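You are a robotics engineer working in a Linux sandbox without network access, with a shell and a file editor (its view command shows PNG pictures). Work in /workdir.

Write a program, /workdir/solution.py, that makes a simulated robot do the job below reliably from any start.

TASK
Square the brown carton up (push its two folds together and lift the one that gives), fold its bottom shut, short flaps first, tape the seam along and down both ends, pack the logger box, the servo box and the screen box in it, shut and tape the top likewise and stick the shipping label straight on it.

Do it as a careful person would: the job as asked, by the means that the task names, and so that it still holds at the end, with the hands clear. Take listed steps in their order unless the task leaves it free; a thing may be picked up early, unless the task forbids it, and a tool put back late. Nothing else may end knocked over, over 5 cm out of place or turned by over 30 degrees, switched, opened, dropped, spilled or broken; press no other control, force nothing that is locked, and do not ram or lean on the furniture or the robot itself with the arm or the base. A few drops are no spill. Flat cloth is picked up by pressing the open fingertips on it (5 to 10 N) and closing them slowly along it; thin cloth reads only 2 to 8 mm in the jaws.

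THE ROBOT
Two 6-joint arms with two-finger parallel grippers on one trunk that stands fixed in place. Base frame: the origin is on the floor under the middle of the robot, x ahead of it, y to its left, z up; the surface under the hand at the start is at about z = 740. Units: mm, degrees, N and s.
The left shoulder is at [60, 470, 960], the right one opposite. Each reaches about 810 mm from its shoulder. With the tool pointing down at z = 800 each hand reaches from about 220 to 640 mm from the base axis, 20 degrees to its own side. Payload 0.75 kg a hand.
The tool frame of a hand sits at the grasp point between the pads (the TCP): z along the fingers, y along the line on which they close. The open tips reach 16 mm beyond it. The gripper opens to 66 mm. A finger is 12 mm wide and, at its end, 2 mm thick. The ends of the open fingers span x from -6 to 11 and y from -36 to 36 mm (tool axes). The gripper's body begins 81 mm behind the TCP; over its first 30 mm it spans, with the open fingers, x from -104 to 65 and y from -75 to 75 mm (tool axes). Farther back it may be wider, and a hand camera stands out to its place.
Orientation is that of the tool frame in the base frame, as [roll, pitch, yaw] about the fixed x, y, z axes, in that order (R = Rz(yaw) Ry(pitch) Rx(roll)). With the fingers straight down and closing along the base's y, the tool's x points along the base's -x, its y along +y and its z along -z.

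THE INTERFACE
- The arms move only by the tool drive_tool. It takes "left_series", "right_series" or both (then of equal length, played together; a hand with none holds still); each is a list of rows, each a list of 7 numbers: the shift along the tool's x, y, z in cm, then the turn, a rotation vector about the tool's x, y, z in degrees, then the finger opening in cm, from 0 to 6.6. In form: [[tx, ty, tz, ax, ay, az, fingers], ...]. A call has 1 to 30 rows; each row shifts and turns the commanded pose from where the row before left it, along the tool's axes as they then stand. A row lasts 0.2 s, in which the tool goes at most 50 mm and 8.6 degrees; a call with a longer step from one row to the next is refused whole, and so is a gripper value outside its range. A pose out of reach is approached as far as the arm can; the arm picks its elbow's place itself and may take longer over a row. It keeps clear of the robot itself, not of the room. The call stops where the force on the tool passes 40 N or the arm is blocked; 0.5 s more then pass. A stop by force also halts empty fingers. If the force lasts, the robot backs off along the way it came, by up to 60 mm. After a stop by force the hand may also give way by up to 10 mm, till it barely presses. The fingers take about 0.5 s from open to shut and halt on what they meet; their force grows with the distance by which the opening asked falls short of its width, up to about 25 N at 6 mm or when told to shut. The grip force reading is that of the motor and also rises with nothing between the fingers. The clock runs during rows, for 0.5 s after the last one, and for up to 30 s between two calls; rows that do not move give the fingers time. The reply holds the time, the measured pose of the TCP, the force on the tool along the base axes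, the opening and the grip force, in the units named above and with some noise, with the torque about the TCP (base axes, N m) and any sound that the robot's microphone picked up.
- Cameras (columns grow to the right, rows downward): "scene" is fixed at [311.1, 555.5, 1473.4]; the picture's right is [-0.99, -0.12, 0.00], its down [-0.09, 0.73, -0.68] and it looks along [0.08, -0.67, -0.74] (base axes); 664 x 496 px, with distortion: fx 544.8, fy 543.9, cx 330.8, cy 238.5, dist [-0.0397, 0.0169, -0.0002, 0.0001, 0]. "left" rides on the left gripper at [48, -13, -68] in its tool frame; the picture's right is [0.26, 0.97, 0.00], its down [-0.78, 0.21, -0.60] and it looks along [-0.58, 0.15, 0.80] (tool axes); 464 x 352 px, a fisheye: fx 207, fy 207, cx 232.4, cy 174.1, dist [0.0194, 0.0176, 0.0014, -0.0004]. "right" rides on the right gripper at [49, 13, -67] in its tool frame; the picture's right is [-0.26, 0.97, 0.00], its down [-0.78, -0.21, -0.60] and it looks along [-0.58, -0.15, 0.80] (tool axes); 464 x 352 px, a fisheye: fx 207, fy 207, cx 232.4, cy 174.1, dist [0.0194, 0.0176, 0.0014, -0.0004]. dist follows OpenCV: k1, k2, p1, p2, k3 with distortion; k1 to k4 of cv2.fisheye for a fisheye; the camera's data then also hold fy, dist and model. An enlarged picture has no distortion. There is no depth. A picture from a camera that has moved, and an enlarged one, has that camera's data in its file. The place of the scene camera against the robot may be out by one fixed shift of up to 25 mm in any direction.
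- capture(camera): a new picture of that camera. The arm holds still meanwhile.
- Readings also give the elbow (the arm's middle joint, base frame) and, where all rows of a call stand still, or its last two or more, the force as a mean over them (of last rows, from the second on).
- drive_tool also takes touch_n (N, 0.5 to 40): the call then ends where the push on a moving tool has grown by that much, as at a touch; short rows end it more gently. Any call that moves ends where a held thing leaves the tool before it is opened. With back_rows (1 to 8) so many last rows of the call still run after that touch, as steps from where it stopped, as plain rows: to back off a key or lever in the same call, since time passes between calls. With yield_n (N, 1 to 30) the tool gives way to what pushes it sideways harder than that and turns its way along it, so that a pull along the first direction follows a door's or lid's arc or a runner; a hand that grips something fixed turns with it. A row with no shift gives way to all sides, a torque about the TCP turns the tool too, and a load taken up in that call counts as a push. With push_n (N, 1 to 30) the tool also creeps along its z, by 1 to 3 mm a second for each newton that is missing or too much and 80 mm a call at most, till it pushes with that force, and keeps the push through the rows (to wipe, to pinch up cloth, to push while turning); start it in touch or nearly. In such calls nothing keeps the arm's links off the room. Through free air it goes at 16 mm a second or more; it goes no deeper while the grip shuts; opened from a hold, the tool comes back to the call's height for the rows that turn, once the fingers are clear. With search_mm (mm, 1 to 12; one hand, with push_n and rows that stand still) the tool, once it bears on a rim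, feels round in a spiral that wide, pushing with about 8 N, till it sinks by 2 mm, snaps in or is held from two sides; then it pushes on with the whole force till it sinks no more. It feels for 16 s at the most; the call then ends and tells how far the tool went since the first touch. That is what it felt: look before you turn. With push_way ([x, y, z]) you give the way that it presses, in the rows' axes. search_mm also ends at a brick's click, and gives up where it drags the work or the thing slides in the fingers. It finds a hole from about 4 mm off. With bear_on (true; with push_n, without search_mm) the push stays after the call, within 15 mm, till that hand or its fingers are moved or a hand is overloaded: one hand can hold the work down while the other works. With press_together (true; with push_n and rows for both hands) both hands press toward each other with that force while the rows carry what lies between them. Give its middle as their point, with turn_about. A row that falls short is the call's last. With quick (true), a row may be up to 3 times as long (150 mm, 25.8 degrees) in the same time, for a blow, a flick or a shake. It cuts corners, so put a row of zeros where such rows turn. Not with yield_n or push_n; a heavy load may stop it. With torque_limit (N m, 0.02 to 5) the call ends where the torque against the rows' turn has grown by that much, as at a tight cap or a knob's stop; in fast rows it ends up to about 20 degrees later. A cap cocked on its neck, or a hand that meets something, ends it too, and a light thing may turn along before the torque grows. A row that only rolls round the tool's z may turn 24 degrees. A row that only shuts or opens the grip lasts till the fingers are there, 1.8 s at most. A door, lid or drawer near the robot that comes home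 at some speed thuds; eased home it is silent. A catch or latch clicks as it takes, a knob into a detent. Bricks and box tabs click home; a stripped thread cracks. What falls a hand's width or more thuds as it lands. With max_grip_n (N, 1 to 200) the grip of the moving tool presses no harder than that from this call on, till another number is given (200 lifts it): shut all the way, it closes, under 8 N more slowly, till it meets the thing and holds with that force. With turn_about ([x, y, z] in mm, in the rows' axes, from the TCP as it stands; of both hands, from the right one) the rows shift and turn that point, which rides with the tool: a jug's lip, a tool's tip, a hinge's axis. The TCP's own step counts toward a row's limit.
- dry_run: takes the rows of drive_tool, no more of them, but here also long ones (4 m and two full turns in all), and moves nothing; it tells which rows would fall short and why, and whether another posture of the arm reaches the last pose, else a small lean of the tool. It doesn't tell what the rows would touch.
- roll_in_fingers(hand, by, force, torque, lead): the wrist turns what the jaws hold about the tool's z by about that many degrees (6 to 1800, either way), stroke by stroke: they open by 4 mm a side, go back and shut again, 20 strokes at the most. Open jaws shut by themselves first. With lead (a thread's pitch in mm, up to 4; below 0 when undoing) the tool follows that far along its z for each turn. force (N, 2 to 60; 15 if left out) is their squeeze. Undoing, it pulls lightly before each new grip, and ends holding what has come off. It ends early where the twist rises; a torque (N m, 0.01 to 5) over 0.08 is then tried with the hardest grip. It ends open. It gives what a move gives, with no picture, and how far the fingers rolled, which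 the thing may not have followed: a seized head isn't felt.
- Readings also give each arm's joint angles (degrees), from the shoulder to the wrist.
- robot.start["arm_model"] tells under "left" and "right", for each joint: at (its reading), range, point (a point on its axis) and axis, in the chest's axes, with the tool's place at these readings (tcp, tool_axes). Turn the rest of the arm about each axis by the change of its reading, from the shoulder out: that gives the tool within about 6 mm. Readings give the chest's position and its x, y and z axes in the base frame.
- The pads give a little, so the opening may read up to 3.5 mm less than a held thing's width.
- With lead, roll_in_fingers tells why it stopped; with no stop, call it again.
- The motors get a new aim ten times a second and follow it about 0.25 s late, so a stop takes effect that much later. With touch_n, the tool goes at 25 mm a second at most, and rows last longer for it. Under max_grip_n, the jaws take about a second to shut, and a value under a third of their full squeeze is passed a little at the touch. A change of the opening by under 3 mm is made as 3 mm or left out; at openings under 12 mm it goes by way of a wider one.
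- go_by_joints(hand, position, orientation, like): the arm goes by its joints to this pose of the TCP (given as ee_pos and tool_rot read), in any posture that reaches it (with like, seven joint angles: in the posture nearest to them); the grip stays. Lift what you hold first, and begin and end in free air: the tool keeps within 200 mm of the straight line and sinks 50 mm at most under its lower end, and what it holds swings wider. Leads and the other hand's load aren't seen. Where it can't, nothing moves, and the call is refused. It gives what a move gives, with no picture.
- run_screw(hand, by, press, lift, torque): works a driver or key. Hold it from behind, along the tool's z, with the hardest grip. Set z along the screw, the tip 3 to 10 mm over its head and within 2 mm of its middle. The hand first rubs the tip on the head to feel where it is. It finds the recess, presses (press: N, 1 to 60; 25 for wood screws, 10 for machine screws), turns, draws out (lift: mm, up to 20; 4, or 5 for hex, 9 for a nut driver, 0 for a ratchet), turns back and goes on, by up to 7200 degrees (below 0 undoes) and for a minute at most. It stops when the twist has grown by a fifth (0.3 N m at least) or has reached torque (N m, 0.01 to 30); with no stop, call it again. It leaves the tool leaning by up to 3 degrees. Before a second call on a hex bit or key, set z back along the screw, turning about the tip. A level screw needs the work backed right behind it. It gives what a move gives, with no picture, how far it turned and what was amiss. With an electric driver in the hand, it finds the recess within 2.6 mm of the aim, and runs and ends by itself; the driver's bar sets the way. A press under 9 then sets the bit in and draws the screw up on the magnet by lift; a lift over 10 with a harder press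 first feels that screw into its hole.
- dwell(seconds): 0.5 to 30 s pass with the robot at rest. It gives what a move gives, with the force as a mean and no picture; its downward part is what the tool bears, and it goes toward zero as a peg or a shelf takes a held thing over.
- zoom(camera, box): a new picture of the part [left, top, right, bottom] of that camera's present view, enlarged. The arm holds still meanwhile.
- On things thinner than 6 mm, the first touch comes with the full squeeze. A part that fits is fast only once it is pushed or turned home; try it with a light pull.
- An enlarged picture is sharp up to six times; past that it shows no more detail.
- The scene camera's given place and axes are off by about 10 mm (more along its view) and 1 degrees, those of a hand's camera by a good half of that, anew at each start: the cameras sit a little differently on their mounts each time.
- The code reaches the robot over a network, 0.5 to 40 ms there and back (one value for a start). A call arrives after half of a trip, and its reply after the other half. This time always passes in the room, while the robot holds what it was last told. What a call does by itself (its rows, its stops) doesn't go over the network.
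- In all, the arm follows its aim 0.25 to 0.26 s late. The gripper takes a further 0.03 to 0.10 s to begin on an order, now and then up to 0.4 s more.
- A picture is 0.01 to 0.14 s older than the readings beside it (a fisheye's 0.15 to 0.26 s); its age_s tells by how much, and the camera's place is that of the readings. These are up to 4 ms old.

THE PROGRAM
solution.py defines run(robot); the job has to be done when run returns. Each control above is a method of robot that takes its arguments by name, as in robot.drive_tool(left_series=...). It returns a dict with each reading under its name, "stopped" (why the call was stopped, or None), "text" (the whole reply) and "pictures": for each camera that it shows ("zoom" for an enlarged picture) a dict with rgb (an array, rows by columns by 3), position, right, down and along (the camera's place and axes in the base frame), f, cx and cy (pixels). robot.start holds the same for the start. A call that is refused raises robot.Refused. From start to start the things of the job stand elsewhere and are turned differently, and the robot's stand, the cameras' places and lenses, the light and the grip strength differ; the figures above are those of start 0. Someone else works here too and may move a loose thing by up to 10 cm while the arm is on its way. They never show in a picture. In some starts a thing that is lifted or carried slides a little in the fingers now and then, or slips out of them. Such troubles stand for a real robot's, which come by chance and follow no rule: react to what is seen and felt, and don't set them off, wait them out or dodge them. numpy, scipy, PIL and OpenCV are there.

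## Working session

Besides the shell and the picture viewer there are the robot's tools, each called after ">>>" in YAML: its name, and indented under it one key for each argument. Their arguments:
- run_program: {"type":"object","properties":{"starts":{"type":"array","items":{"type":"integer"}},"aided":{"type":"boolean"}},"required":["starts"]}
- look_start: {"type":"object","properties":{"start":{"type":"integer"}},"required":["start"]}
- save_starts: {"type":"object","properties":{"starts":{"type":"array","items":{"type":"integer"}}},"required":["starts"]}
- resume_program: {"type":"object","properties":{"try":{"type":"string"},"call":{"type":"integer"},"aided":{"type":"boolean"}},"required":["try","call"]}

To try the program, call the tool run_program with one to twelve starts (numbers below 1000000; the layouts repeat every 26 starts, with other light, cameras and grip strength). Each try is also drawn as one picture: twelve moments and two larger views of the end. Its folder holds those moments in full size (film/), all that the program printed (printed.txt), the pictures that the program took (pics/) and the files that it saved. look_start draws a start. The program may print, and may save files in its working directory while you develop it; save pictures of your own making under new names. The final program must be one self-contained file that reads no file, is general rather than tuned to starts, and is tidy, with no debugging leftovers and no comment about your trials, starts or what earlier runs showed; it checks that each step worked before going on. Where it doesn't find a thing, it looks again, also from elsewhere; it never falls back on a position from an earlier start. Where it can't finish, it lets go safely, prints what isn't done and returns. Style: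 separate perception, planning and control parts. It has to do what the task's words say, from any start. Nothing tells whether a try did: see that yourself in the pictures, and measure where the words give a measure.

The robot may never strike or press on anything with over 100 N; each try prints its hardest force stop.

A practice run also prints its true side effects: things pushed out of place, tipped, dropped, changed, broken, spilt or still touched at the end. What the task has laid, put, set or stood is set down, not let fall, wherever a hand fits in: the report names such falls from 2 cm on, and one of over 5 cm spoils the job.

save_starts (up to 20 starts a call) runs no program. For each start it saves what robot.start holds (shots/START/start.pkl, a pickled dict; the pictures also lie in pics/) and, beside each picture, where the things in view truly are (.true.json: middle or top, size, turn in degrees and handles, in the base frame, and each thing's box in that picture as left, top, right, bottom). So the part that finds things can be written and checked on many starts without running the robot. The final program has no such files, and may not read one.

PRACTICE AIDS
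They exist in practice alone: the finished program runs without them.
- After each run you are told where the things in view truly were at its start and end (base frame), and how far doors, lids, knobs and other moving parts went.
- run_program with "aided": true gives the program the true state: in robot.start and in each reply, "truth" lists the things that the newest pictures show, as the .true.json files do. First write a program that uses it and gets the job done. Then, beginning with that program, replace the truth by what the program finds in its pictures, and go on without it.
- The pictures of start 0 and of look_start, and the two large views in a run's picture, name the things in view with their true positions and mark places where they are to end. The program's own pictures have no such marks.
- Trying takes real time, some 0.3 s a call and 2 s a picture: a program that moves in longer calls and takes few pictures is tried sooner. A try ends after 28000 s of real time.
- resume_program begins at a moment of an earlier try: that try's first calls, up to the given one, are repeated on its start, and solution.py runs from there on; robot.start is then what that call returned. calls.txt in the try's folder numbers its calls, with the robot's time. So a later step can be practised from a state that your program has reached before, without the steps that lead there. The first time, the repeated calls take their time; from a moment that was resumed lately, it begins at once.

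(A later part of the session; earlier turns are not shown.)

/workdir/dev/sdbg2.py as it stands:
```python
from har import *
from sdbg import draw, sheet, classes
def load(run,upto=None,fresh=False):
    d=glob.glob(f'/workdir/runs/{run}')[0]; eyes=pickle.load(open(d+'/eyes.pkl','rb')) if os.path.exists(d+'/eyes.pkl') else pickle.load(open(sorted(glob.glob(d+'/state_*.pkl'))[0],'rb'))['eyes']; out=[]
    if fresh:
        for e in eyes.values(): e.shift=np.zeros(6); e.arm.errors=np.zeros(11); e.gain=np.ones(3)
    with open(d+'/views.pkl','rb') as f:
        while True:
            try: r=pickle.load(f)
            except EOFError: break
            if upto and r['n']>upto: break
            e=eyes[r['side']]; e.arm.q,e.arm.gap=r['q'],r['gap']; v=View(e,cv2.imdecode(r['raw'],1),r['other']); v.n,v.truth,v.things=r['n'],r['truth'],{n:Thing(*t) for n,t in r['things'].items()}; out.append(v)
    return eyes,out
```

```bash
cd /workdir && sed -n 1,370p dev/job2.py
```

```text
from ways import *
from itertools import chain as chained

SOLE = vec(0, -43, 0)
LEG, WALL_FORCE = 52, 6.5


class Worker(Control):
    """The two hands with their cameras."""

    def __init__(self, robot):
        super().__init__(robot)
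        self.eyes = {s: Eye(self[s], robot.start['pictures'][s]) for s in SIDES}
        self.scene = Scene()
        self.held = {s: () for s in SIDES}
        self.overview = []

    def obstacles(self):
        wall = min(-600, self.scene['tape gun'].state[1] - 140)
        return [*ROOM, *self.scene.blocks(), (Pose((0, wall - 300, 1000)), vec(1500, 300, 1000)),
                (Pose((500, 0, TABLE)), vec(1000, 1500, 40 if self.scene.known else 80))]

    def body(self, side):
        return balls(side, self[side].q + self[side].offset, self.held[side])

    def travel(self, side, end):
        """Go to these joint angles round all that is known."""
        for _ in range(3):
            q = self[side].q + self[side].offset
            vias = [q, *route(side, q, end, self.obstacles(), self.body(OTHER[side]), self.held[side])]
            if all(self.jump(side, fk(side, q), q) for a, b in zip(vias, vias[1:]) for q in hops(side, a, b)):
                return
        raise Failed(f'the {side} arm is blocked')

    def fingers(self, wait=3, most=200, **grip):
        self.move(dict.fromkeys(grip), grip=grip, wait=wait, max_grip_n=most)

    def enter(self, side, path, grip=None, **choice):
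        """Go to the first pose of path by the joints, in the posture that suits the whole path."""
        room, joints = posture(side, path, **choice)
        self.log('enter', side, round(room), *joints[:1]) #dbg
        if room < 0:
            raise Failed(f'the {side} hand cannot reach {path[-1].p.round()}')
        if grip is not None and grip != self[side].grip:
            self.fingers(0, **{side: grip})
        self.travel(side, joints[0])

    def park(self, *sides):
        for s in sides:
            q = ik(s, Pose((300, SIGN[s] * 400, 1000), DOWN), NATURAL)
            if np.abs(q - self[s].q).max() > 10:
                self.travel(s, q)

    def ease(self, *sides):
        for s in sides:
            self[s].ease()

    def look(self, side):
        self.call('dwell', seconds=.5)
        return View(self.eyes[side], self.call('capture', camera=side)['pictures'][side]['rgb'], self.body(OTHER[side]))

    def look_from(self, side, target, bearing, distance=320, dip=55):
        """A view of the target from about that bearing, in a list; the list is empty if there is no such place for the hand."""
        for off, more in product((0, 15, -15, 30, -30), (0, -10)):
            room, joints = posture(side, [lookout(side, target, bearing + off, distance, dip + more)], NATURAL)
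            if room > 3 and clearance(balls(side, joints[0], self.held[side]), self.obstacles(), self.body(OTHER[side])) > 35:
                self.travel(side, joints[0])
                return [self.look(side)]
        return []

    def look_over(self, sides=SIDES, poses=dict.fromkeys(SIDES, ())):
        """Views of the whole table, with one arm out of the way at a time."""
        views = []
        for s in sides:
            self.park(*set(sides) - {s})
            for q in poses[s]:
                self.travel(s, vec(*q))
                views.append(self.look(s))
            for x, y, way in PATCHES[s]:
                views += self.look_from(s, vec(x, y, TABLE), way, 340, 60)
        self.park('right')
        return views

    def locate(self, name, sides=SIDES):
        """Look for a thing where it was, then all over the table."""
        thing = self.scene[name]
        target = vec(*thing.state[:2], TABLE)
        side = min(sides, key=lambda s: norm(target - shoulder(s)))
        self.park(*set(sides) - {side})
        views = self.look_from(side, target, bearing(side, target))
        if not (views and (self.scene.track(name, views) or self.scene.find(name, views)) or self.scene.find(name, self.look_over(sides))):
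            raise Failed(f'the {name} is not to be found')

    def still_there(self, name, *sides, doubt=1):
        """Whether the hands, from where they are, see the thing about where it was."""
        before = self.scene[name].state
        seen = self.scene.track(name, [self.look(s) for s in sides], doubt=doubt)
        self.compare(name) #dbg
        return seen and np.abs(self.scene[name].state - before)[:3].max() < 6

    def watch_carton(self, reaches=(14, 10, 6, 4, 3, 2)):
        """Measure the carton from both sides; False if it is not as it was believed to be."""
        carton, views = self.scene['carton'], []
        target = carton.blocks()[0].mean(0)
        for way in (65, 20):
            for s in SIDES:
                views += self.look_from(s, target, -SIGN[s] * way, 380, 45)
            if views and self.scene.track('carton', views, reaches) and carton.share > .6:
                self.compare('carton') #dbg
                return True
        self.compare('carton') #dbg
        return False

    def locate_carton(self):
        if not (self.watch_carton() or self.scene.find('carton', self.look_over()) and self.watch_carton()):
            raise Failed('the carton is not to be found')


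class Job(Worker):
    def steps(self):
        return [('finding the things', self.survey), ('making room', self.make_room), ('squaring the carton', self.square),
                ('standing the carton up', self.stand_up), *self.closing('bottom'), ('turning the carton over', self.turn_over),
                ('bringing the carton before the robot', lambda: self.carry(desk(self.opening().p[2]))),
                *((f'packing the {name}', partial(self.pack, name)) for name in BOXES), *self.closing('top'),
                ('taking the label', self.take_label), ('sticking the label on', self.stick_label)]

    def closing(self, end):
        return [(f'folding the short {end} flaps', self.fold_flaps),
                ('bringing the carton to the tape gun', lambda: self.carry(bench(self.opening().p[2]), end == 'top')),
                (f'taping the {end}', self.seal)]

    def survey(self):
        self.fingers(0, left=66, right=66)
        for _ in range(2):
            self.overview += self.look_over(SIDES, SURVEY)
            missing = self.scene.survey(self.overview)
            self.keep('survey', self.overview) #dbg
            for n in self.scene.things: self.compare(n) #dbg
            if not missing:
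                return
        raise Failed(f'the {missing[0]} is not to be found')

    def box(self, name):
        return self.scene[name].shape(self.scene[name].state)[0][0]

    def carry_box(self, name, way):
        """Take a box and set it down as planned; False if it had moved or got away."""
        side, size, arm = way.side, way.size, self[way.side]
        planned = self.box(name)
        self.park(OTHER[side])
        self.enter(side, way.rise, 66)
        if not self.still_there(name, side):
            return False
        take, (above, put) = self.box(name) @ planned.inv() @ way.rise[1], way.descent
        self.move({side: take - take.R[:, 2] * 25})
        self.trim(side)
        if self.move({side: take}, speed=50):
            self.trim(side)
            self.show('at box', side) #dbg
            self.fingers(7, 12, **{side: 0})
            self.log('gap', arm.gap, arm.squeeze) #dbg
        holding = lambda: abs(arm.gap - size[1]) < 8 and arm.grip == 0
        if holding():
            arm.load = (.1, 20 * Z)
            self.move({side: take + Z * 35}, speed=100)
            for before, q in zip(way.swing, way.swing[1:]):
                if holding() and norm(q - before) > 1:
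                    self.jump(side, fk(side, q), q)
        placed = holding()
        if placed:
            self.trim(side, tol=2)
            self.in_hand(name, side) #dbg
            self.move({side: put + Z * 15}, speed=80)
            self.trim(side, free=[Z], tries=1)
            self.move({side: put}, speed=40)
            self.show('put', side) #dbg
            placed = holding()
            self.scene[name].state = flat(way.end)
        arm.load = (0, Z)
        self.fingers(**{side: min(66, size[1] + 9)})
        self.move({side: [put + Z * 30, above] if placed else arm.goal + Z * 40}, speed=100)
        return placed

    def push_box(self, name, side, path, end):
        """Sweep a box round on the table with one open finger."""
        planned = self.box(name)
        self.park(OTHER[side])
        self.enter(side, path, 66)
        if self.still_there(name, side):
            _, start, stop = (self.box(name) @ planned.inv() @ p for p in path)
            self.move({side: start + Z * 25})
            self.trim(side)
            self.move({side: start}, speed=40)
            self.trim(side)
            self.show('beside', side) #dbg
            self.move({side: stop}, speed=40)
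            self.show('pushed', side) #dbg
            self.move({side: [back := stop - unit(stop.p - start.p) * 6, back + Z * 60]}, speed=80)
            self.scene[name].state = flat(end)

    def stage(self, astray, reserved):
        """Bring the boxes that are astray to places from which they can be packed."""
        for _ in range(8):
            names = [n for n in BOXES if astray(n)]
            carton = self.scene.blocks(*(n for n in self.scene.things if n != 'carton'))
            lifts = ((n, plan_staging(n, self.box(n), self.scene.blocks(n, 'carton'), carton, reserved, self.scene.bare)) for n in names)
            pushes = ((n, plan_push(n, self.box(n), self.scene.blocks(n), self.scene.bare)) for n in names)
            name, way = next(((n, w) for n, w in chained(lifts, pushes) if w), (None, None))
            if way is None:
                self.log('left', names) #dbg
                return
            if isinstance(way, Transfer):
                self.log('stage', name, way.side, way.end.p, 'room', way.room, 'tilt', np.degrees(np.arccos(-way.rise[1].R[2, 2])), len(way.swing)) #dbg
                if self.carry_box(name, way) and self.still_there(name, way.side):
                    continue
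            else:
                self.log('push', name, way[0], self.scene[name].state, flat(way[2])) #dbg
                self.push_box(name, *way)
            self.locate(name)
            self.compare(name) #dbg

    def make_room(self):
        """Clear the boxes from the middle of the table and bring the flat carton there."""
        carton = self.scene['carton']
        within = lambda name, blocks: clearance(footprint(name, self.box(name)), blocks) < 0
        for _ in range(5):
            start = stand(carton.state)
            if norm(start.p - FLAT.p) < 25 and abs(carton.state[2] + 90) < 8:
                break
            grips, end = plan_slide(start, ROOM[1:] + self.scene.blocks('carton', *BOXES))
            reserved = WORK + [(p @ Pose((35, 0, 0)), vec(270, 125, 100)) for p in slide_way(start, end)]
            self.stage(lambda n: within(n, reserved), reserved)
            self.slide(start, end, grips)
            self.locate_carton()
        else:
            raise Failed('the flat carton does not come to the middle')
        self.stage(lambda n: within(n, WORK) or not plan_packing(n, self.box(n), desk(833), self.scene.blocks(n, 'carton')), WORK)

    def slide(self, start, end, grips):
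        """Clamp the flat carton between its folds and carry it just above the table."""
        self.log('grips', grips['left'].p, grips['left'].R[:, 2], grips['right'].p, grips['right'].R[:, 0]) #dbg
        hands = lambda carton, out=0: {s: carton @ (grips[s] - X * SIGN[s] * out) for s in SIDES}
        way = [p + Z * 8 for p in filled(slide_way(start, end))]
        self.park(*SIDES)
        for s in SIDES:
            self.enter(s, [hands(start, 8)[s] + Z * 70] + [hands(p)[s] for p in way], 0)
        if not self.still_there('carton', *SIDES):
            return
        start = stand(self.scene['carton'].state)
        self.move({s: p + Z * 12 for s, p in hands(start, 8).items()}, speed=80)
        self.trim(*SIDES)
        self.move(hands(start, 6), speed=30)
        self.trim(*SIDES, tol=1)
        self.show('beside') #dbg
        press = lambda poses: {s: ([p.R[:, 0] * SIGN[s] * 8 for p in poses], TIP) for s in SIDES}
        self.move(hands(start), speed=20)
        self.move(hands(start), push=press([start]), wait=2)
        self.show('clamped') #dbg
        self.move({s: [hands(p)[s] for p in way] for s in SIDES}, push=press(way), speed=70, spin=15)
        self.show('carried') #dbg
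        end += Z * 3
        self.move(hands(end), speed=30)
        self.scene['carton'].state = vec(*end.p[:2], -90, 2.5)
        self.ease(*SIDES)
        self.move(hands(end))
        self.move({s: [p + Z * 3, p + Z * 80] for s, p in hands(end, 15).items()}, speed=80)

    def square(self):
        carton = self.scene['carton']
        for height in (7.5, 6, 9, 7.5, 5, 8.5):
            if carton.state[3] < 10:
                self.push_folds(height)
            carton.spread[3] = 10
            if self.watch_carton() and carton.state[3] > 80:
                return
            carton.state[3], carton.spread[3] = 2.5, .1
            self.locate_carton()
            self.make_room()
        raise Failed('the folds do not give')

    def push_folds(self, height):
        """Push the folds together, lift the right one and lead it over until the creases keep the carton square."""
        left, right, carton = self['left'], self['right'], self.scene['carton']
        self.park(*SIDES)
        for s in SIDES:
            self.enter(s, [stand(carton.state) @ fold_tips(s, 10, z, -12) for z in (80, 0)], 0)
        if not self.still_there('carton', *SIDES):
            return
        frame = stand(carton.state)
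        u, v = frame.R[:, 0], frame.R[:, 1]
        tips = lambda z: {s: frame @ fold_tips(s, out, z, -12) for s, out in (('left', 5), ('right', 14))}
        self.move(tips(12), speed=80)
        self.trim(*SIDES)
        self.move(tips(-2), speed=30)
        height += right.pose.at(0, 0, 16)[2] - TABLE
        self.log('tip on table', left.pose.at(0, 0, 16)[2] - TABLE, right.pose.at(0, 0, 16)[2] - TABLE) #dbg
        self.move({'right': frame @ fold_tips('right', 6, height, -12)}, speed=30)
        self.trim('right', tol=.6)
        for out in range(-1, -60, -3):
            for arm in (left, right):
                arm.fix[:3] -= .5 * v * (arm.error[:3] @ v)
            right.fix[2] -= .5 * right.error[2]
            self.move({'right': frame @ fold_tips('right', out, height, -12), 'left': left.goal + u * 1.5 * (out < -9)}, speed=30, relax=False)
            if (right.force - left.force) @ u > 43:
                break
        self.show(f'pushed {out}'); self.flaps() #dbg
        self.move({'right': right.goal + Z * 24}, speed=15, relax=False)
        self.show('lifted'); self.flaps() #dbg
        tip = right.pose.at(0, 0, 16)
        hinge = tip - Z * (tip[2] - TABLE - 4.5) - u * np.sqrt(150 ** 2 - (tip[2] - TABLE - 4.5) ** 2)

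        def arc(angle, r=142):
            tilt = np.interp(angle, (90, 140), (47, 22))
            return finger(hinge + r * (u * cosd(angle) + Z * sind(angle)), axes(-u * sind(tilt) - Z * cosd(tilt), x=-v))
        def lead(angles):
            for angle in angles:
                right.fix[:3] -= .4 * v * (right.error[:3] @ v)
                self.move({'right': arc(angle)}, speed=50, relax=False)
        self.ease(*SIDES)
        stop = left.pose - Z * 2
        for angle, force in ((18, 12), (28, 9), (40, 4), (52, 0)):
            self.move({'right': arc(angle), 'left': stop}, push={s: (SIGN[s] * force * u, TIP) for s in SIDES}, speed=30, relax=False)
            self.show(angle); self.flaps() #dbg
        lead((66, 80, 95))
        self.show('upright'); self.flaps() #dbg
        self.move({'left': [stop - u * 15 + Z * 15, stop - u * 140 + Z * 220]})
        lead((108, 120, 130, 138))
        self.show('over'); self.flaps() #dbg
        self.call('dwell', seconds=20)
        self.move({'right': [arc(a, min(143 + (138 - a) * .7, 175)) for a in range(130, 55, -10)]}, speed=60)
        self.move({'right': right.goal + Z * 60})
        carton.state = vec(*(hinge - 110 * u + 12 * v)[:2], carton.state[2], 92)

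    def quarter_turn(self, start, end, wall, point, grip, roll):
        """Clamp the carton between the fingertips of both hands on the walls at +-wall, and set it down turned."""
        up = start.R[2] * cosd(roll) + end.R[2] * sind(roll)
        out = {s: unit(wall) * SIGN[s] * np.sign(end.R[1] @ wall) for s in SIDES}
        grips = {s: finger(point + out[s] * (norm(wall) + 1), axes(-out[s] * cosd(8) - up * sind(8), x=-up)) for s in SIDES}
        hands = lambda carton, gap=0: {s: carton @ (grips[s] + out[s] * gap) for s in SIDES}
        way = [start + Z * 30] + [start.toward(end, k / 8) + Z * (30 + 25 * sind(180 * k / 8)) for k in range(1, 9)]
        press = lambda poses: {s: ([-p.R @ out[s] * 10 for p in poses], TIP) for s in SIDES}
        for s in SIDES:
            self.enter(s, [hands(start, 45)[s] + Z * 60] + [hands(p)[s] for p in (start, *way, end)], grip)
        self.move(hands(start, 14))
        self.trim(*SIDES)
        self.move(hands(start), speed=30)
        self.move(hands(start), push=press([start]), wait=2)
        self.show('clamped') #dbg
        self.move({s: [hands(p)[s] for p in way] for s in SIDES}, push=press(way), speed=100)
        self.show('up') #dbg
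        self.move(hands(end), speed=40)
        self.ease(*SIDES)
        self.move(hands(end))
        self.move(hands(end, 25), speed=80)
        self.move({s: self[s].goal + Z * 90 for s in SIDES})

    def stand_up(self):
        carton = self.scene['carton']
        start = stand(carton.state, TABLE + BOARD) @ Pose(vec(cosd(carton.state[3]), 0, sind(carton.state[3])) * 75)
        end = Pose(desk(TABLE + 120.5).p, UPRIGHT)
        self.quarter_turn(start, end, 113.5 * X, vec(0, 0, 25), 66, 45)
        self.scene.set_carton(UPRIGHT, end.p[2], 0, (*end.p[:2], 0, 90, 0, 0, 0, 0))
        self.locate_carton()

    def opening(self):
        """Frame in the middle of the upper creases: x toward the far long wall, y along the seam."""
        carton = self.scene['carton']
        return stand(carton.state, carton.level + 45.5)

    def approach(self, paths, grip):
```

```bash
cd /workdir && sed -n 371,730p dev/job2.py
```

```text
        """Bring the hands to the start of their paths, given in the opening's frame, and see that the carton is still there."""
        for _ in range(3):
            for s, path in paths.items():
                self.enter(s, [self.opening() @ p for p in path], grip[s])
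            if self.still_there('carton', *paths, doubt=.1):
                return self.opening()
            self.locate_carton()
        raise Failed('the carton does not stay in its place')

    def fold_flaps(self):
        """Fold the short flaps, and the near long flap over them so that it keeps them down."""
        carton = self.scene['carton']
        top = self.approach({s: [pinch(s, 160, 56, 110, 32, 38, 66)] + [pinch(s, *p) for p in PINCH] for s in SIDES}, dict.fromkeys(SIDES, 66))
        self.move({s: [top @ pinch(s, 160, 56, 70, 32, 38, 66), top @ pinch(s, *PINCH[0])] for s in SIDES})
        self.trim(*SIDES)
        for step in PINCH[1:]:
            if not self.follow({s: [top @ pinch(s, *step)] for s in SIDES}, speed=60, grip=dict.fromkeys(SIDES, step[5])):
                raise Failed('the short flaps jam')
            if step[0] in (85, 63, 60, 56, 52): self.show(step[0]); self.flaps() #dbg
        press = lambda angle, lift=0: top @ iron(flap_point(-1, angle, a=25) + Z * lift, 20, 23)
        self.leave_pinch('left', top)
        carton.state[4:] = 40, 85, 0, 85
        self.enter('left', [press(39, 80) + top.R[:, 1] * 130, press(39, 30), press(39), press(90)], 66)
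        self.move({'left': [press(39, 30), press(39, 10)]})
        self.trim('left')
        self.move({'left': press(41)}, push={'left': (-7 * Z, SOLE)}, speed=30, relax=False)
        self.show('held'); self.flaps() #dbg
        self.leave_pinch('right', top)
        self.follow({'left': [press(angle) for angle in range(50, 91, 10)]}, speed=60)
        self.show('ironed'); self.flaps() #dbg
        self.call('dwell', seconds=15)
        self.ease('left')
        self.move({'left': [press(70), press(55), press(45, 10), press(45, 60)]}, speed=50)
        self.move({'left': press(45, 100) + top.R[:, 1] * 130})
        carton.state[4:] = 48, 80, 0, 80
        self.locate_carton()

    def leave_pinch(self, side, top):
        arm, out = self[side], SIGN[side] * top.R[:, 1]
        arm.ease()
        pose = arm.pose + arm.pose.R[:, 1] * np.sign(arm.pose.R[2, 1]) * 22 + top.R @ vec(3, 0, 3)
        self.move({side: pose}, grip={side: 56}, speed=50, wait=1)
        pose += top.R @ vec(15, 0, 6)
        self.move({side: pose}, speed=60)
        self.trim(side, tol=2, tries=1)
        self.move({side: [pose + out * 50 + Z * 3, pose + out * 120 + Z * 15, pose + out * 140 + Z * 100]}, speed=100)

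    def carry(self, end, loaded=False):
        """Move the open carton by its far flap till its opening is at end."""
        arm, carton = self['right'], self.scene['carton']
        for _ in range(4):
            miss = self.opening().minus(end)
            if norm(miss[:3]) < 8 and abs(miss[5]) < 3:
                return
            lift = 4 if loaded else 10
            path, grasp = plan_carry(self.opening(), end, lift)
            self.park('left')
            top = self.approach({'right': [self.opening().inv() @ p for p in path]}, {'right': 36})
            path, grasp = plan_carry(top, end, lift)
            self.move({'right': path[1] + Z * 45})
            self.trim('right')
            self.move({'right': path[1]}, speed=80)
            self.trim('right')
            self.fingers(5, right=1)
            self.log('pinched', arm.gap, arm.squeeze) #dbg
            arm.load = (.09, grasp.local(-45 * Z))
            self.move({'right': path[2:-1]}, speed=80)
            self.trim('right', free=[Z])
            arm.load = (0, Z)
            self.move({'right': path[-1]}, speed=40)
            self.fingers(right=30)
            self.move({'right': path[-1] + Z * 80}, speed=100)
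            carton.state[:3] = flat(end)
            self.locate_carton()
        raise Failed('the carton does not come to its place')

    def seal(self):
        """Shut the long flaps and tape them, once more if the tape is not seen all along the seam and down both ends."""
        for _ in range(3):
            self.shut_long_flaps()
            self.take_gun()
            self.save('gun%d' % self.n) #dbg
            self.tape()
            self.return_gun()
            near, seam, far = self.tape_seen()
            self.log('TAPE', near, seam, far) #dbg
            if min(near, far) > 30 and seam > 205:
                return
            self.locate_carton()
        raise Failed('the tape does not stick')

    def shut_long_flaps(self):
        """Fold both long flaps down and leave the left hand on them."""
        upright = axes(-Z, x=-Y)
        pin = lambda angle, off=0: finger(flap_point(-1, angle, 55, -50, off), across(40), -2)
        hook = lambda angle, off=0: finger(flap_point(1, angle, 59, 80, off), upright, 18 * upright[0, 1])
        top = self.approach({'left': [pin(45, 20) + Z * 100, pin(45), pin(90), weight(-45, -50)], 'right': [hook(0, 10) + Z * 100, hook(0), hook(45), hook(90)]},
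                            {'left': 0, 'right': 36})
        near, far = self.scene['carton'].state[[4, 6]]
        self.move({'left': top @ pin(min(near, 45), 14), 'right': top @ hook(0, 10) + Z * 30})
        self.trim(*SIDES)
        self.follow({'left': [top @ pin(angle) for angle in range(45, 91, 15)]}, speed=40)
        self.move({'left': None}, push={'left': (-8 * Z, TIP)}, wait=1, relax=False)
        self.show('pinned'); self.flaps() #dbg
        self.move({'right': top @ hook(0, 10)}, speed=60)
        self.follow({'right': [top @ hook(angle) for angle in range(0, 91, 10)]}, speed=50)
        self.move({'right': None}, push={'right': (-8 * Z, TIP)}, wait=1, relax=False)
        self.show('both'); self.flaps() #dbg
        self.ease('left')
        self.move({'left': top @ pin(90, 30)}, speed=60)
        self.move({'left': top @ weight(-120, -50, 25)}, grip={'left': 66}, speed=100)
        self.weigh_down(top, -50)
        self.ease('right')
        self.move({'right': [self['right'].goal + Z * 40, self['right'].goal + Z * 130 + top.R[:, 0] * 90]}, speed=80)
        self.scene['carton'].state[4:] = 90
        self.show('left only'); self.flaps() #dbg
        self.scene.track('carton', self.look_from('right', top.p, 20, 300, 55), doubt=.3)
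        self.compare('carton') #dbg

    def weigh_down(self, top, a):
        self.move({'left': top @ weight(-45, a, 15)}, speed=100)
        self.trim('left')
        self.move({'left': top @ weight(-45, a)}, speed=30, relax=False)
        self.move({'left': None}, push={'left': (-20 * Z, RAIL)}, wait=1, relax=False)

    def gun_place(self):
        return stand(self.scene['tape gun'].state, TABLE + 29)

    def take_gun(self):
        arm = self['right']
        for _ in range(3):
            tilt, skew = plan_gun(self.gun_place(), [*ROOM, *self.scene.blocks('tape gun')])
            self.log('gun grasp', tilt, skew) #dbg
            self.enter('right', [self.gun_place() @ gun_grasp(tilt, skew) + Z * z for z in (110, 0)], 44, bends=[90])
            if self.still_there('tape gun', 'right', doubt=.3):
                break
            self.locate('tape gun', ['right'])
        self.gun_grasp = grasp = self.gun_place() @ gun_grasp(tilt, skew)
        self.move({'right': grasp + Z * 45})
        self.trim('right')
        self.move({'right': grasp}, speed=50)
        self.trim('right')
        self.fingers(8, most=14, right=0)
        self.show('gripped', 'right'); self.log(arm.squeeze) #dbg
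        self.gun, self.swing = gun_grasp(54).inv(), 54 - tilt
        arm.load = (.33, self.gun.at(25, -5, 0))
        self.move({'right': [self.hanging(self.swing), self.hanging(self.swing) + Z * 15]}, speed=40)
        self.fingers(3, most=200, right=0)
        self.log(arm.squeeze) #dbg
        self.move({'right': grasp + Z * 200}, speed=100)
        self.see_gun()

    def hanging(self, angle):
        """The hand over the gun's place when the gun, with its nose on the table, has swung by that angle."""
        return self.gun_grasp + 190 * (Z * sind(angle) + self.gun_place().R[:, 0] * (1 - cosd(angle)))

    def see_gun(self):
        """Measure how the gun sits in the fingers."""
        arm, view = self['right'], self.look('right')
        gun = Thing(partial(held_gun_shape, view.tool, self.gun), np.zeros(6), (6, 1, 6, 3, 10, 5))
        share = fit([view], [gun], (40, 30, 20, 12, 8, 5, 3, 2), slop=SLOP / 100)[0]
        self.log('  gun', gun.state, 'share', share, 'gap', arm.gap) #dbg
        if share < SURE or not 18 < arm.gap < 28:
            raise Failed('the tape gun is not in the hand')
        self.gun = Pose().nudged(gun.state) @ self.gun
        self.held['right'] = [(*self.gun.at(point), radius) for point, radius in (((38, 9, 0), 60), (ROLLER, 28), ((-135, -17, 0), 25))]
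        self.peek() #dbg

    def roll(self, top, *steps, force=0 * Z, speed=50):
        """Lead the gun's roller through (along, height, pitch), pressing with a force given in the opening's axes."""
        arm = self['right']
        if not self.move({'right': [top @ rolling(*step) @ self.gun.inv() for step in steps]},
                         push={'right': (top.R @ force, self.gun.at(ROLLER))}, speed=speed, relax=not force.any()):
            raise Failed('the tape gun is stopped')
        self.log('roll', vec(*steps[-1]), force, 'e', arm.error[:3] @ top.R, arm.error[3:] @ top.R, 'F', arm.force @ top.R, 'M', arm.moment @ arm.pose.R * 10, 'gap', arm.gap) #dbg

    def hover(self, top, *step):
        """Bring the roller exactly to a place in free air."""
        self.see_gun()
        self.roll(top, step)
        self.trim('right')

    def press_wall(self, top, a, z, pitch):
        """Press the roller on an end wall, as hard as the fingers bear; the wrist's torque tells the force."""
        arm, inward, push = self['right'], -np.sign(a) * Y, WALL_FORCE
        twist = lambda: arm.moment @ arm.pose.R[:, 2] * 1000 / self.gun.at(ROLLER)[0]
        free = twist()
        self.roll(top, (a, z, pitch), speed=30)
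        for _ in range(4):
            self.roll(top, (a, z, pitch), (a, z, pitch), force=inward * push)
            missing = WALL_FORCE - abs(twist() - free)
            self.log('missing', missing) #dbg
            if missing < .7 or arm.gap > 23.2:
                break
            push += min(missing, 3)
        return inward * push

    def tape(self):
        """Roll tape up the far end, along the seam and down the near end, while the left hand keeps the carton down."""
        left, right, top = self['left'], self['right'], self.opening()
        way = [(160, 15, 78), (138, -LEG, 84), (-110, 15, 79), (-130, -LEG, 32)]
        self.enter('right', [top @ rolling(*step) @ self.gun.inv() for step in way], bends=[90])
        self.roll(top, way[1], speed=100)
        self.hover(top, 132, -LEG, 84)
        force = self.press_wall(top, 125, -LEG, 84)
        self.roll(top, (125, -3, 84), force=force)
        self.peek() #dbg
        self.roll(top, (128, -3, 84), (128, -3, 84), (128, 18, 79))
        self.hover(top, 108, 18, 79)
        self.roll(top, (108, 13.3, 79), (108, 13.3, 79), force=-16 * Z, speed=20)
        self.roll(top, (45, 13.3, 79), force=-16 * Z)
        self.peek(); self.zoom() #dbg
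        left.ease()
        self.move({'left': top @ weight(-45, -50, 25)}, speed=50)
        self.show('left off') #dbg
        self.move({'left': [top @ weight(-165, -50, 30), top @ weight(-165, 40, 30)]}, speed=120)
        self.roll(top, (-104, 13.3, 79), force=-16 * Z)
        self.weigh_down(top, 40)
        self.peek() #dbg
        self.roll(top, (-104, 18, 79), (-104, 18, 79), (-132, 16, 55), (-134, 5, 32))
        self.hover(top, -132, -5, 32)
        force = self.press_wall(top, -125, -5, 32)
        self.roll(top, (-125, -LEG, 32), force=force)
        self.peek() #dbg
        for pitch in (46, 52, 58, 64):
            self.roll(top, (-125, -LEG, pitch), force=force * .7)
            if 'snap' in self.reply['text']:
                break
        self.roll(top, (-128, -LEG, 50), (-145, -LEG + 5, 48), (-150, 70, 55), speed=100)
        left.ease()
        self.move({'left': top @ weight(-45, 40, 70)}, speed=100)
        self.show('left off'); self.zoom() #dbg
        self.park('left')

    def tape_seen(self):
        """Lengths of tape on the near end, the seam and the far end."""
        top = self.opening()
        way = atand(top.R[1, 1], top.R[0, 1])
        views = self.look_from('right', top.at(0, -80, -20), way + 15, 330, 42) + self.look_from('left', top.at(0, 80, -20), way - 150, 330, 42)
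        self.scene.track('carton', views, doubt=.3)
        seen = taped(views, self.opening())
        self.log('tape', ''.join('.#'[int(k)] for k in seen[::5])) #dbg
        return seen[:57].sum(), seen[57:-57].sum(), seen[-57:].sum()

    def return_gun(self):
        arm, grasp = self['right'], self.gun_grasp
        self.enter('right', [grasp + Z * 220, grasp], bends=[90])
        self.move({'right': self.hanging(self.swing) + Z * 15}, speed=100)
        self.trim('right')
        self.move({'right': [self.hanging(self.swing * k / 2) for k in (2, 1, 0)]}, speed=40)
        arm.load, self.held['right'] = (0, Z), ()
        self.move({'right': None})
        self.fingers(right=44)
        self.move({'right': grasp + Z * 130}, speed=100)
        if not self.scene.track('tape gun', [self.look('right')], (14, 10, 6, 4, 3, 2)):
            self.locate('tape gun')
        self.compare('tape gun') #dbg

    def turn_over(self):
        carton = self.scene['carton']
        self.locate_carton()
        place = (345, 30, -92)
        upended = stand(place, TABLE + 113.5) @ Pose(R=turn(-90 * X))
        self.quarter_turn(self.opening() - Z * 45.5, upended, 78.5 * X, vec(0, -20, 22), 46, 15)
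        self.scene.set_carton(turn(-90 * X) @ UPRIGHT, upended.p[2], 0, (*place, 90, 90, 90, 90, 90))
        self.locate_carton()
        start = stand(self.scene['carton'].state, upended.p[2]) @ Pose(R=turn(-90 * X))
        end = stand(place, TABLE + 47.3) @ Pose(R=turn(180 * X))
        self.quarter_turn(start, end, 78.5 * X, vec(0, 0, -25), 40, 45)
        self.scene.set_carton(UPRIGHT, end.p[2], 90, (*place, 90, 0, 0, 0, 0))
        self.locate_carton()

    def pack(self, name):
        for _ in range(4):
            way = plan_packing(name, self.box(name), self.opening(), self.scene.blocks(name, 'carton'))
            if way is None:
                self.stage(lambda n: n == name and not plan_packing(n, self.box(n), self.opening(), self.scene.blocks(n, 'carton')), WORK)
            elif self.carry_box(name, way):
                self.scene.known.discard(name)
                self.look(way.side); self.compare(name); self.flaps() #dbg
                return
            else:
                self.locate(name)
        raise Failed(f'the {name} does not go into the carton')

    def take_label(self):
        label, arm = self.scene['label'], self['right']
        self.locate_carton()
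        self.park('left')
        self.locate('label', ['right'])
        self.compare('label') #dbg
        end = stand(label.state, TABLE + 75) @ Pose(-40 * X)
        skew = plan_label(end, [*ROOM, *self.scene.blocks('label')])
        grasp = lambda back=0, z=0: end @ label_grasp(skew, 13, back, z)
        self.log('skew', skew) #dbg
        self.enter('right', [grasp(30, 60), grasp(), grasp(0, 100)], 24)
        self.move({'right': grasp(30)})
        self.trim('right')
        self.move({'right': grasp()}, speed=40)
        self.trim('right')
        self.fingers(5, right=0)
        self.log('pinched', arm.gap, arm.squeeze) #dbg
        self.move({'right': [grasp(0, 12), grasp(20, 60), grasp(40, 110)]}, speed=60)
        self.label = label_grasp(skew).inv()
        self.held['right'] = [(*self.label.at(45, 0, -10), 55)]

    def see_label(self, frame):
        """Shift, turn and droop of the label against this frame, as the left hand sees them together with the carton; or None."""
        view = self.look('left')
        label = Thing(partial(loose_label_shape, frame, ), (0, 0, 0, 15, 5), (5, 5, 6, 15, 10))
        self.scene.track('carton', [view], doubt=.1)
        share = fit([view], [label], (14, 10, 6, 4, 3, 2), slop=SLOP / 100)[0]
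        self.log('  label', label.state, 'share', share) #dbg
        return label.state if share > SURE else None

    def stick_label(self):
        """Lay the label's free end on the carton and press it there; then let go and press all of it down."""
        right = self['right']
        lay = lambda *step: self.opening() @ laying(*step) @ self.label.inv()
        way = [(-32, 50, 10), (-34, 38, 12), (-38, 22, 20), (-41, 10, 25)]
        self.enter('right', [lay(-32, 90, 10)] + [lay(*step) for step in way])
        self.held['right'] = ()
        self.move({'right': lay(-32, 60, 10)}, speed=40)
        self.trim('right')
        if not self.look_from('left', self.opening().at(LABEL_X, 10, 30), -70, 260, 50):
            raise Failed('the label cannot be seen')
        seen = self.see_label(right.pose @ self.label)
        if seen is None:
            raise Failed('the label is not in the hand')
        self.label = self.label @ stand(seen, 0)
        top = self.opening()
        for step in way:
            self.move({'right': lay(*step)}, speed=40)
            self.trim('right', tries=1)
        self.enter('left', [top @ dabbing(0, a, z) for a, z in ((50, 80), (38, 0), (-38, 0))], 0)

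        def dab(x, a):
            self['left'].ease()
            if self['left'].pose.p[2] < top.p[2] + 30:
                self.move({'left': self['left'].goal + Z * 15}, speed=60)
            self.move({'left': top @ dabbing(x, a, 12)}, speed=80)
            self.trim('left', tries=1)
            self.move({'left': top @ dabbing(x, a)}, push={'left': (-9 * Z, TIP)}, speed=30, wait=3, relax=False)
        dab(0, 38)
        dab(0, 8)
        self.move({'right': lay(-41, 12, 25)}, grip={'right': 10}, wait=3)
        self.move({'right': [lay(-64, 12, 25), lay(-70, 30, 25)]}, speed=30)
        self.move({'right': lay(-80, 100, 25)}, speed=80)
        self.park('right')
        for x, a in ((0, -38), (-26, -45), (26, -45), (26, 0), (26, 45), (-26, 45), (-26, 0)):
            dab(x, a)
        self.ease('left')
        self.move({'left': [self['left'].goal + Z * 15, top @ dabbing(-60, 0, 110)]})
        self.look_from('left', top.at(LABEL_X, 0, 0), -70, 260, 55)
        self.see_label(top @ laying(-40, 0, 0))
        self.label_truth(top) #dbg
        self.park('left')
```

```bash
cd /workdir && cat tmp/L; cat tmp/v.py; cat tmp/raw.py; cat tmp/q5.py; cat tmp/tv.py; cat tmp/tt.py; ls runs | tail -12; df -h . | tail -1
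```

```text
#!/bin/bash
# L START [from-pattern] [n] [width]: newest log of that start
d=$(ls -d /workdir/runs/*_start$1 | sort | tail -1)
grep -v -E "enter |SAVED" $d/log.txt | awk -v p="${2:-.}" '$0~p{f=1} f' | head -${3:-60} | sed 's/ c\[[^]]*\] fw\[[^]]*\]//; s/ vz[-0-9.]*//; s/ top [-0-9 ]*$//; s/\.0\b//g; s/ [0-9]*s\]/]/' | cut -c1-${4:-150}
import sys; sys.path.insert(0,'/workdir/dev')
from sdbg2 import *
eyes,V=load(sys.argv[1]); ns=[int(a) for a in sys.argv[2:]]
sel=[min(V,key=lambda v:abs(v.n-n)) for n in ns]; print([v.n for v in sel])
sheet([draw(v,list(v.things.values())) for v in sel],min(3,len(sel)),w=600)
import sys; sys.path.insert(0,'/workdir/dev')
from sdbg2 import *
ims=[]
for spec in sys.argv[1:]:
    run,ns=spec.split(':'); eyes,V=load(run)
    for n in ns.split(','):
        v=min(V,key=lambda v:abs(v.n-int(n))); im=np.uint8(np.clip(v.rgb*1.2,0,1)**.8*255); im=cv2.resize(im,None,fx=1.4,fy=1.4,interpolation=cv2.INTER_CUBIC); cv2.putText(im,f'{run} {v.n} {v.eye.arm.side}',(2,14),0,.5,(255,255,255)); ims.append(im)
sheet(ims,min(3,len(ims)),w=620)
"""in-hand fit variants against contacts"""
import sys,re; sys.path.insert(0,'/workdir/dev')
from sdbg2 import *
def data():
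    if os.path.exists('/workdir/tmp/q5.pkl'): return pickle.load(open('/workdir/tmp/q5.pkl','rb'))
    D=[]
    for run in ('113_start52','113_start56','113_start60','113_start55','113_start65'):
        eyes,V=load(run); last=None; k=0
        for l in open(f'/workdir/runs/{run}/log.txt'):
            m=re.search(r'roll \[(.*?)\] \[(.*?)\]',l)
            if m: last=[[float(x) for x in g.split()] for g in m.groups()]
            if 'gun d' in l and last and any(last[1]):
                v=[v for v in V if v.n<=int(l[1:].split()[0])][-1]; c=v.things['carton']; kind='far' if last[0][0]==125 else 'near' if last[0][0]==-125 else 'top'
                if (kind=='far' or run[-2:] in('55','65')) and k<8: v.truth=v.things=None; D.append((run[-2:],kind,v,stand(c.state,c.level+45.5))); k+=1
                last=None
        del V
    pickle.dump(D,open('/workdir/tmp/q5.pkl','wb')); return D
def unmask(v):
    rows,cols=v.rgb.shape[:2]; f=np.zeros((rows,cols),np.uint8); cv2.circle(f,v.eye.centre.astype(int),int(v.eye.f[0]*1.08),1,-1); f[:3]=f[rows-25:]=0; v.free=f
def run(shape,un=False,spread=(6,1,6,3,10,5),pics=()):
    out={}; ims=[]
    for i,(st,kind,v,top) in enumerate(data()):
        if un: unmask(v)
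        e=gun_grasp(54 if kind!='near' else 46).inv()
        t=Thing(partial(shape,v.tool,e),np.zeros(6),spread); sh=fit([v],[t],(40,30,20,12,8,5,3,2),slop=SLOP/100)[0]
        G=top.inv()@v.tool@Pose().nudged(t.state)@e; r=G.at(ROLLER)
        out.setdefault(st+kind,[]).append(f"{dict(far=r[1]-125,near=r[1]+125,top=r[2]-13.3)[kind]:.0f}/{r[0]:.0f}({sh*10:.0f})")
        if i in pics: ims.append(draw(v,[t])[:,100:760])
    print(*[k+' '+' '.join(x) for k,x in out.items()],sep=' | ')
    if ims: sheet(ims,3,w=620)
if __name__=='__main__':
    run(held_gun_shape)
    s2=lambda tool,e,st: gun_parts(tool@Pose().nudged(st)@e,'red','roll')
    s3=lambda tool,e,st: gun_parts(tool@Pose().nudged(st)@e,'dark','roll')
    run(s2); run(s3); run(held_gun_shape,True); run(s2,True,pics=(0,1,3))
"""views of the tape checks, cropped: tv.py RUN[:k,k]"""
import sys,re; sys.path.insert(0,'/workdir/dev')
from sdbg2 import *
ims=[]
for spec in sys.argv[1:]:
    run=spec.split(':')[0]; eyes,V=load(run)
    ns=[int(l[1:].split()[0]) for l in open(glob.glob(f'/workdir/runs/{run}')[0]+'/log.txt') if '] TAPE' in l]
    if ':' in spec: ns=[ns[int(k)] for k in spec.split(':')[1].split(',')]
    for n in ns:
        for v in [v for v in V if v.n<=n][-int(os.environ.get('K',2)):]:
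            c=v.things['carton']; top=stand(c.state,c.level+45.5); uv=v.pixels(top.at(0,0,-30)).astype(int)
            im=np.uint8(np.clip(v.rgb*1.2,0,1)**.8*255); im=cv2.getRectSubPix(im,(180,150),tuple(map(float,uv))); im=cv2.resize(im,None,fx=1.7,fy=1.7,interpolation=cv2.INTER_CUBIC)
            cv2.putText(im,f'{run[9:]} {v.n} {v.eye.arm.side}',(2,14),0,.5,(255,0,255)); ims.append(im)
sheet(ims,min(6,len(ims)))
"""table of taping passes: tt.py RUN"""
import sys,re,glob
for f in sorted(glob.glob(f'/workdir/runs/{sys.argv[1]}_start*/log.txt')):
    row=''; st=f.split('_start')[1][:-8]; last=None; snd=''
    for l in open(f):
        n=l[1:].split()[0]
        if 'gripped' in l or 'resumed' in l: 
            if row.count('|')>1: print(row)
            row=f'{st}@{n}'
        if '>> heard' in l: snd+=''.join(w[0] for w in l.split('heard:')[1].replace(',',' ').split())
        m=re.search(r'roll \[(.*?)\] \[(.*?)\] e \[(.*?)\] .* M \[(.*?)\] gap (\S+)',l)
        if m: last=[[float(x) for x in g.split()] for g in m.groups()]
        m=re.search(r'gun d\[(.*?)\] pv(\d+) roller\[(.*?)\] ph(\d+)',l)
        if m and last and any(last[1]):
            row+=f" | {snd} F{max(map(abs,last[1])):.0f} M{abs(last[3][2]):.0f} g{last[4][0]:.0f} [{m[3]}] p{m[4]} v{m[2]}"; snd=''; last=None
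        if re.search(r'\] tape [#.]',l): print(row,snd); print('      ',l.split()[-1]); row=snd=''
    if row.count('|'): print(row,snd)
109_start39
110_start27
111_start39
112_start39
113_start52
113_start55
113_start56
113_start60
113_start63
113_start65
113_start68
113_start73
/dev/vda        252G   16G   66G  19% /
```

```bash
cd /workdir && cut -c1-200 runs/113_start63/log.txt | head -70; echo; cut -c1-200 runs/113_start68/log.txt | head -40; ls runs/113_start63 runs/113_start63/film
```

```text
[0 0s] ===== finding the things
[66 76s] left [1.0 0.2 0.1 -1.6 -1.0 -1.1 -1.6 0.2 -1.2 0.2 -0.5] [-6.8 3.4 5.6 -0.1 0.1 0.0] right [-0.6 0.3 0.4 0.8 1.3 -3.2 1.7 -0.3 -1.0 0.2 -0.4] [0.4 -4.4 10.0 0.0 -0.1 -0.1]
[66 76s]   see carton [393.1 -151.3 -51.5 2.3] share 0.89 c[442.5 -208.6 746.4] fw[395 -150 744] u-51.0/0.00 vz0.00 th2.0 bot 0 -0 0 0 top 0 - 0 -
[66 76s]   see label [663.3 -410.3 -5.7] share 0.76 err [-5.7 -3.3 -0.7] z815 t0
[66 76s]   see tape gun [435.3 -581.5 1.7] share 0.77 err [-6.7 -1.5 -0.3] z769 t0
[66 76s]   see logger box [446.1 78.9 10.6] share 0.87 err [-1.9 -0.1 -0.4] z760 t0
[66 76s]   see servo box [320.8 132.4 51.7] share 0.77 err [-1.2 1.4 -0.3] z757 t0
[66 76s]   see screen box [632.1 -124.0 148.4] share 0.63 err [-1.9 -4.0 -0.6] z755 t0
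[66 76s] SAVED 1 call 66
[66 76s] ===== making room
[66 76s] stage logger box left [460.0 430.0 760.0] room 50.59 tilt 0.00 2
[66 76s] enter left 51 [45.4 47.0 58.4 -0.0 74.6 56.0]
[69 88s]   see logger box [447.0 78.9 10.7] share 0.83 err [-1.0 -0.1 -0.3] z760 t0
[76 97s] at box | L [448 78 781] e[1 -1 -0 -0 -0 0] F[-4 4 -1] g66
[77 100s] gap 54.00 10.20
[81 105s]   in hand logger box [2.7 0.7 22.2] tilt 0 gap 54.00 
[83 108s] put | L [459 430 782] e[-1 0 1 -0 -0 -0] F[3 0 -4] g54
[87 112s]   see logger box [457.8 430.8 -5.9] share 0.99 err [1.8 -1.2 -0.9] z760 t0
[87 112s] stage servo box left [340.0 520.0 757.0] room 39.70 tilt 0.00 4
[87 112s] enter left 59 [52.3 24.9 100.1 -0.0 55.0 -76.0]
[92 120s]   see servo box [321.5 131.8 51.6] share 0.73 err [-0.5 0.8 -0.4] z757 t0
[97 127s] at box | L [322 131 776] e[1 -1 1 -0 -0 -0] F[0 2 -2] g64
[98 130s] gap 48.80 10.40
[104 137s]   in hand servo box [1.9 1.0 19.8] tilt 1 gap 48.80 
[107 141s] put | L [341 520 776] e[1 -0 1 -0 -0 -0] F[-1 -2 9] g49
[111 145s]   see servo box [340.6 519.8 9.1] share 0.92 err [2.6 -0.2 -0.9] z757 t0
[111 145s] left []
[111 145s] grips [-122.3 -3.0 12.9] [0.7 0.2 -0.7] [267.5 0.0 20.0] [-0.9 0.0 0.3]
[112 147s] enter left 31 [73.1 37.8 94.3 104.5 -26.8 10.7]
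[115 152s] enter right 33 [5.2 48.7 59.9 16.7 83.1 53.0]
[121 158s]   see carton [393.2 -151.4 -51.3 2.3] share 0.96 c[442.5 -208.6 746.5] fw[395 -150 744] u-51.0/0.00 vz-0.00 th2.0 bot 0 - 0 0 top 0 - 0 0
[127 166s] STOP stopped in row 3 (right hand): the force on the tool passed its limit at 47 N (the readings are from after the
[127 166s] beside | L [310 -52 752] e[-1 1 -1 1 0 0] F[-2 3 0] g0 | R [565 -365 774] e[0 0 0 0 0 0] F[-8 -1 3] g0
[129 169s] clamped | L [320 -56 752] e[5 2 -1 0 -0 1] F[-2 2 -3] g0 | R [561 -332 773] e[1 28 13 1 -2 2] F[4 0 2] g0
[130 175s] carried | L [314 194 763] e[-7 -9 2 -0 -0 -2] F[0 -1 -2] g0 | R [326 -177 772] e[2 11 4 1 -2 1] F[-2 -2 -1] g0
[145 194s]   see carton [324.0 80.0 -90.0 2.5] share 0.04 c[445.4 -212.7 746.5] fw[398 -155 744] u-50.4/0.00 vz-0.00 th2.0 bot 0 - 0 0 top 0 - - 0
[172 221s]   see carton [394.8 -156.0 -50.7 2.4] share 0.94 c[445.5 -212.6 746.5] fw[398 -155 744] u-50.3/0.00 vz-0.00 th2.0 bot 0 - 0 0 top 0 - 0 0
[172 221s] left []
[172 221s] grips [-122.3 -3.0 12.9] [0.7 0.2 -0.7] [267.5 0.0 20.0] [-0.9 0.0 0.3]
[174 226s] enter left 31 [73.4 38.8 92.3 106.7 -27.8 9.1]
[176 229s] enter right 33 [4.9 49.9 57.5 16.5 84.4 52.4]
[181 233s]   see carton [395.3 -155.5 -50.7 2.4] share 0.99 c[445.5 -212.6 746.5] fw[398 -155 744] u-50.3/0.00 vz-0.00 th2.0 bot 0 - 0 0 top 0 - 0 0
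[185 238s] STOP stopped in row 2 (right hand): the force on the tool passed its limit at 47 N (the readings are from after the
[187 241s] STOP stopped in row 3 (right hand): the force on the tool passed its limit at 47 N (the readings are from after the
[187 241s] beside | L [312 -59 754] e[0 -0 1 -0 0 -0] F[0 4 2] g0 | R [571 -367 781] e[0 0 0 0 0 0] F[9 -1 5] g0
[189 245s] clamped | L [322 -60 751] e[6 3 -2 0 -0 0] F[-1 -1 -3] g0 | R [566 -334 777] e[1 28 16 1 -2 2] F[-1 -0 4] g0
[190 251s] carried | L [314 193 763] e[-7 -9 2 -1 -0 -2] F[-5 3 2] g0 | R [326 -176 774] e[2 12 6 1 -2 1] F[1 1 -2] g0
[205 269s]   see carton [324.0 80.0 -90.0 2.5] share 0.02 c[448.3 -216.6 746.5] fw[400 -159 744] u-50.0/0.00 vz-0.00 th2.0 bot -0 - 0 0 top -0 - - 0
[232 297s]   see carton [397.4 -160.5 -50.2 2.4] share 0.95 c[448.5 -216.5 746.5] fw[400 -159 744] u-49.9/0.00 vz-0.00 th2.0 bot -0 - 0 0 top -0 - 0 0
[232 297s] left []
[232 297s] grips [-122.3 -3.0 12.9] [0.7 0.2 -0.7] [267.5 0.0 20.0] [-0.9 0.0 0.3]
[234 301s] enter left 31 [73.6 39.7 90.4 108.5 -28.6 7.5]
[236 305s] enter right 33 [4.7 51.1 55.1 16.3 85.8 51.9]
[241 309s]   see carton [398.2 -159.6 -50.3 2.4] share 0.97 c[448.5 -216.5 746.5] fw[400 -159 744] u-49.9/0.00 vz-0.00 th2.0 bot -0 - 0 0 top -0 - 0 0
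[243 312s] STOP stopped in row 3 (right hand): the force on the tool passed its limit at 41 N (the readings are from after the
[244 314s] STOP stopped in row 7 (right hand): the force on the tool passed its limit at 45 N (the readings are from after the
[247 318s] beside | L [312 -62 763] e[-1 -1 1 -0 0 -0] F[2 -2 -1] g0 | R [574 -370 786] e[-0 -0 0 0 -0 -0] F[5 0 4] g0
[249 321s] clamped | L [323 -65 753] e[5 3 0 0 -0 0] F[-0 1 -2] g0 | R [576 -368 784] e[7 -3 24 0 -2 -1] F[-3 -9 18] g0
[250 328s] carried | L [316 194 764] e[-5 -8 3 -1 -0 -2] F[0 -0 0] g0 | R [326 -178 773] e[2 10 5 1 -2 1] F[3 2 -2] g0
[265 346s]   see carton [324.0 80.0 -90.0 2.5] share 0.03 c[451.9 -219.1 746.5] fw[406 -160 744] u-51.7/0.00 vz-0.00 th2.0 bot 0 - 0 0 top 0 - - 0
[292 374s]   see carton [402.7 -161.6 -51.9 2.4] share 0.96 c[452.2 -218.7 746.5] fw[406 -160 744] u-51.5/0.00 vz-0.00 th2.0 bot 0 - 0 0 top 0 - 0 0
[292 374s] left []
[292 374s] grips [-119.2 -60.0 12.9] [0.7 0.0 -0.7] [264.0 -60.0 20.0] [-0.9 0.0 0.3]
[294 378s] enter left 21 [74.4 40.3 89.3 108.9 -17.2 -3.9]
[296 382s] enter right 29 [0.4 39.7 77.0 16.2 76.4 46.6]
[301 386s]   see carton [403.3 -161.8 -51.9 2.4] share 0.95 c[452.2 -218.7 746.5] fw[406 -160 744] u-51.5/0.00 vz-0.00 th2.0 bot 0 - 0 0 top 0 - 0 0
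[308 395s] beside | L [279 -101 753] e[0 -0 0 -0 -0 -0] F[-0 4 1] g0 | R [523 -411 760] e[1 -0 0 0 0 -0] F[5 -0 -2] g0
[310 398s] clamped | L [280 -105 752] e[-3 0 -1 0 -0 -0] F[-4 2 -3] g0 | R [522 -411 761] e[3 -4 1 -0 -1 -1] F[6 -6 -0] g0
[311 404s] carried | L [288 190 765] e[-6 -9 4 -1 -0 -2] F[-1 1 0] g0 | R [292 -175 771] e[-2 9 3 1 -1 1] F[1 0 -4] g0
[327 424s]   see carton [354.0 80.0 -90.0 2.5] share 0.02 c[455.4 -217.2 746.5] fw[410 -158 744] u-52.4/0.00 vz-0.00 th2.0 bot -0 - 0 0 top 0 - - 0

[0 0s] ===== finding the things
[66 75s] left [-0.6 -0.1 -0.6 0.2 2.1 -0.9 1.4 -0.5 0.6 -0.0 0.9] [-3.7 -0.7 0.1 -0.7 0.1 -0.0] right [0.7 0.7 -0.1 -1.6 -0.8 -3.6 -1.4 0.4 -0.6 0.1 -0.5] [-4.1 -2.0 4.6 -0.2 -0.1 -0.0]
[66 75s]   see carton [371.1 -61.0 -96.9 2.5] share 0.92 c[362.3 -136.3 746.3] fw[372 -62 744] u-97.3/-0.00 vz0.00 th2.0 bot 0 -0 0 - top - -0 0 -
[66 75s]   see label [623.9 -235.2 -20.2] share 0.81 err [-1.1 1.8 -0.2] z815 t0
[66 75s]   see tape gun [545.3 -461.6 6.2] share 0.82 err [0.3 1.4 0.2] z769 t0
[66 75s]   see logger box [287.8 150.1 93.6] share 0.70 err [-2.2 2.1 0.6] z760 t0
[66 75s]   see servo box [520.6 182.0 98.3] share 0.61 err [-1.4 4.0 0.3] z757 t0
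[66 75s]   see screen box [0.0 0.0 0.0] share 0.45 err [-393.0 -137.0 15.0] z755 t0
[129 153s] left [-0.7 0.2 -0.8 0.2 2.1 -1.1 1.4 -0.2 0.6 -0.1 1.0] [-3.3 -1.2 -0.3 -0.7 0.1 -0.1] right [0.7 0.6 -0.1 -1.6 -0.8 -3.6 -1.4 0.2 -0.7 0.1 -0.4] [-4.0 -2.0 4.7 -0.2 -0.1 -0.0]
[129 153s]   see carton [371.4 -61.6 -97.0 2.5] share 0.93 c[362.6 -136.5 746.4] fw[372 -62 744] u-97.3/-0.00 vz-0.00 th2.0 bot 0 - 0 - top 0 -0 0 -
[129 153s]   see label [624.0 -235.8 -20.2] share 0.79 err [-1.0 1.2 -0.2] z815 t0
[129 153s]   see tape gun [545.2 -462.2 6.1] share 0.83 err [0.2 0.8 0.1] z769 t0
[129 153s]   see logger box [288.4 150.4 93.5] share 0.72 err [-1.6 2.4 0.5] z760 t0
[129 153s]   see servo box [521.0 181.6 98.2] share 0.57 err [-1.0 3.6 0.2] z757 t0
[129 153s]   see screen box [0.0 0.0 0.0] share 0.44 err [-393.0 -137.0 15.0] z755 t0
[129 153s] FAILED finding the things: the screen box is not to be found
runs/113_start63:
calls.txt
eyes.pkl
film
film.png
key_1.pkl
log.txt
pics
printed.txt
solution.py
state_1.pkl
views.pkl

runs/113_start63/film:
00_0s.png
01_23s.png
02_46s.png
03_71s.png
04_105s.png
05_131s.png
06_175s.png
07_220s.png
08_272s.png
09_338s.png
10_427s.png
11_528s.png
```

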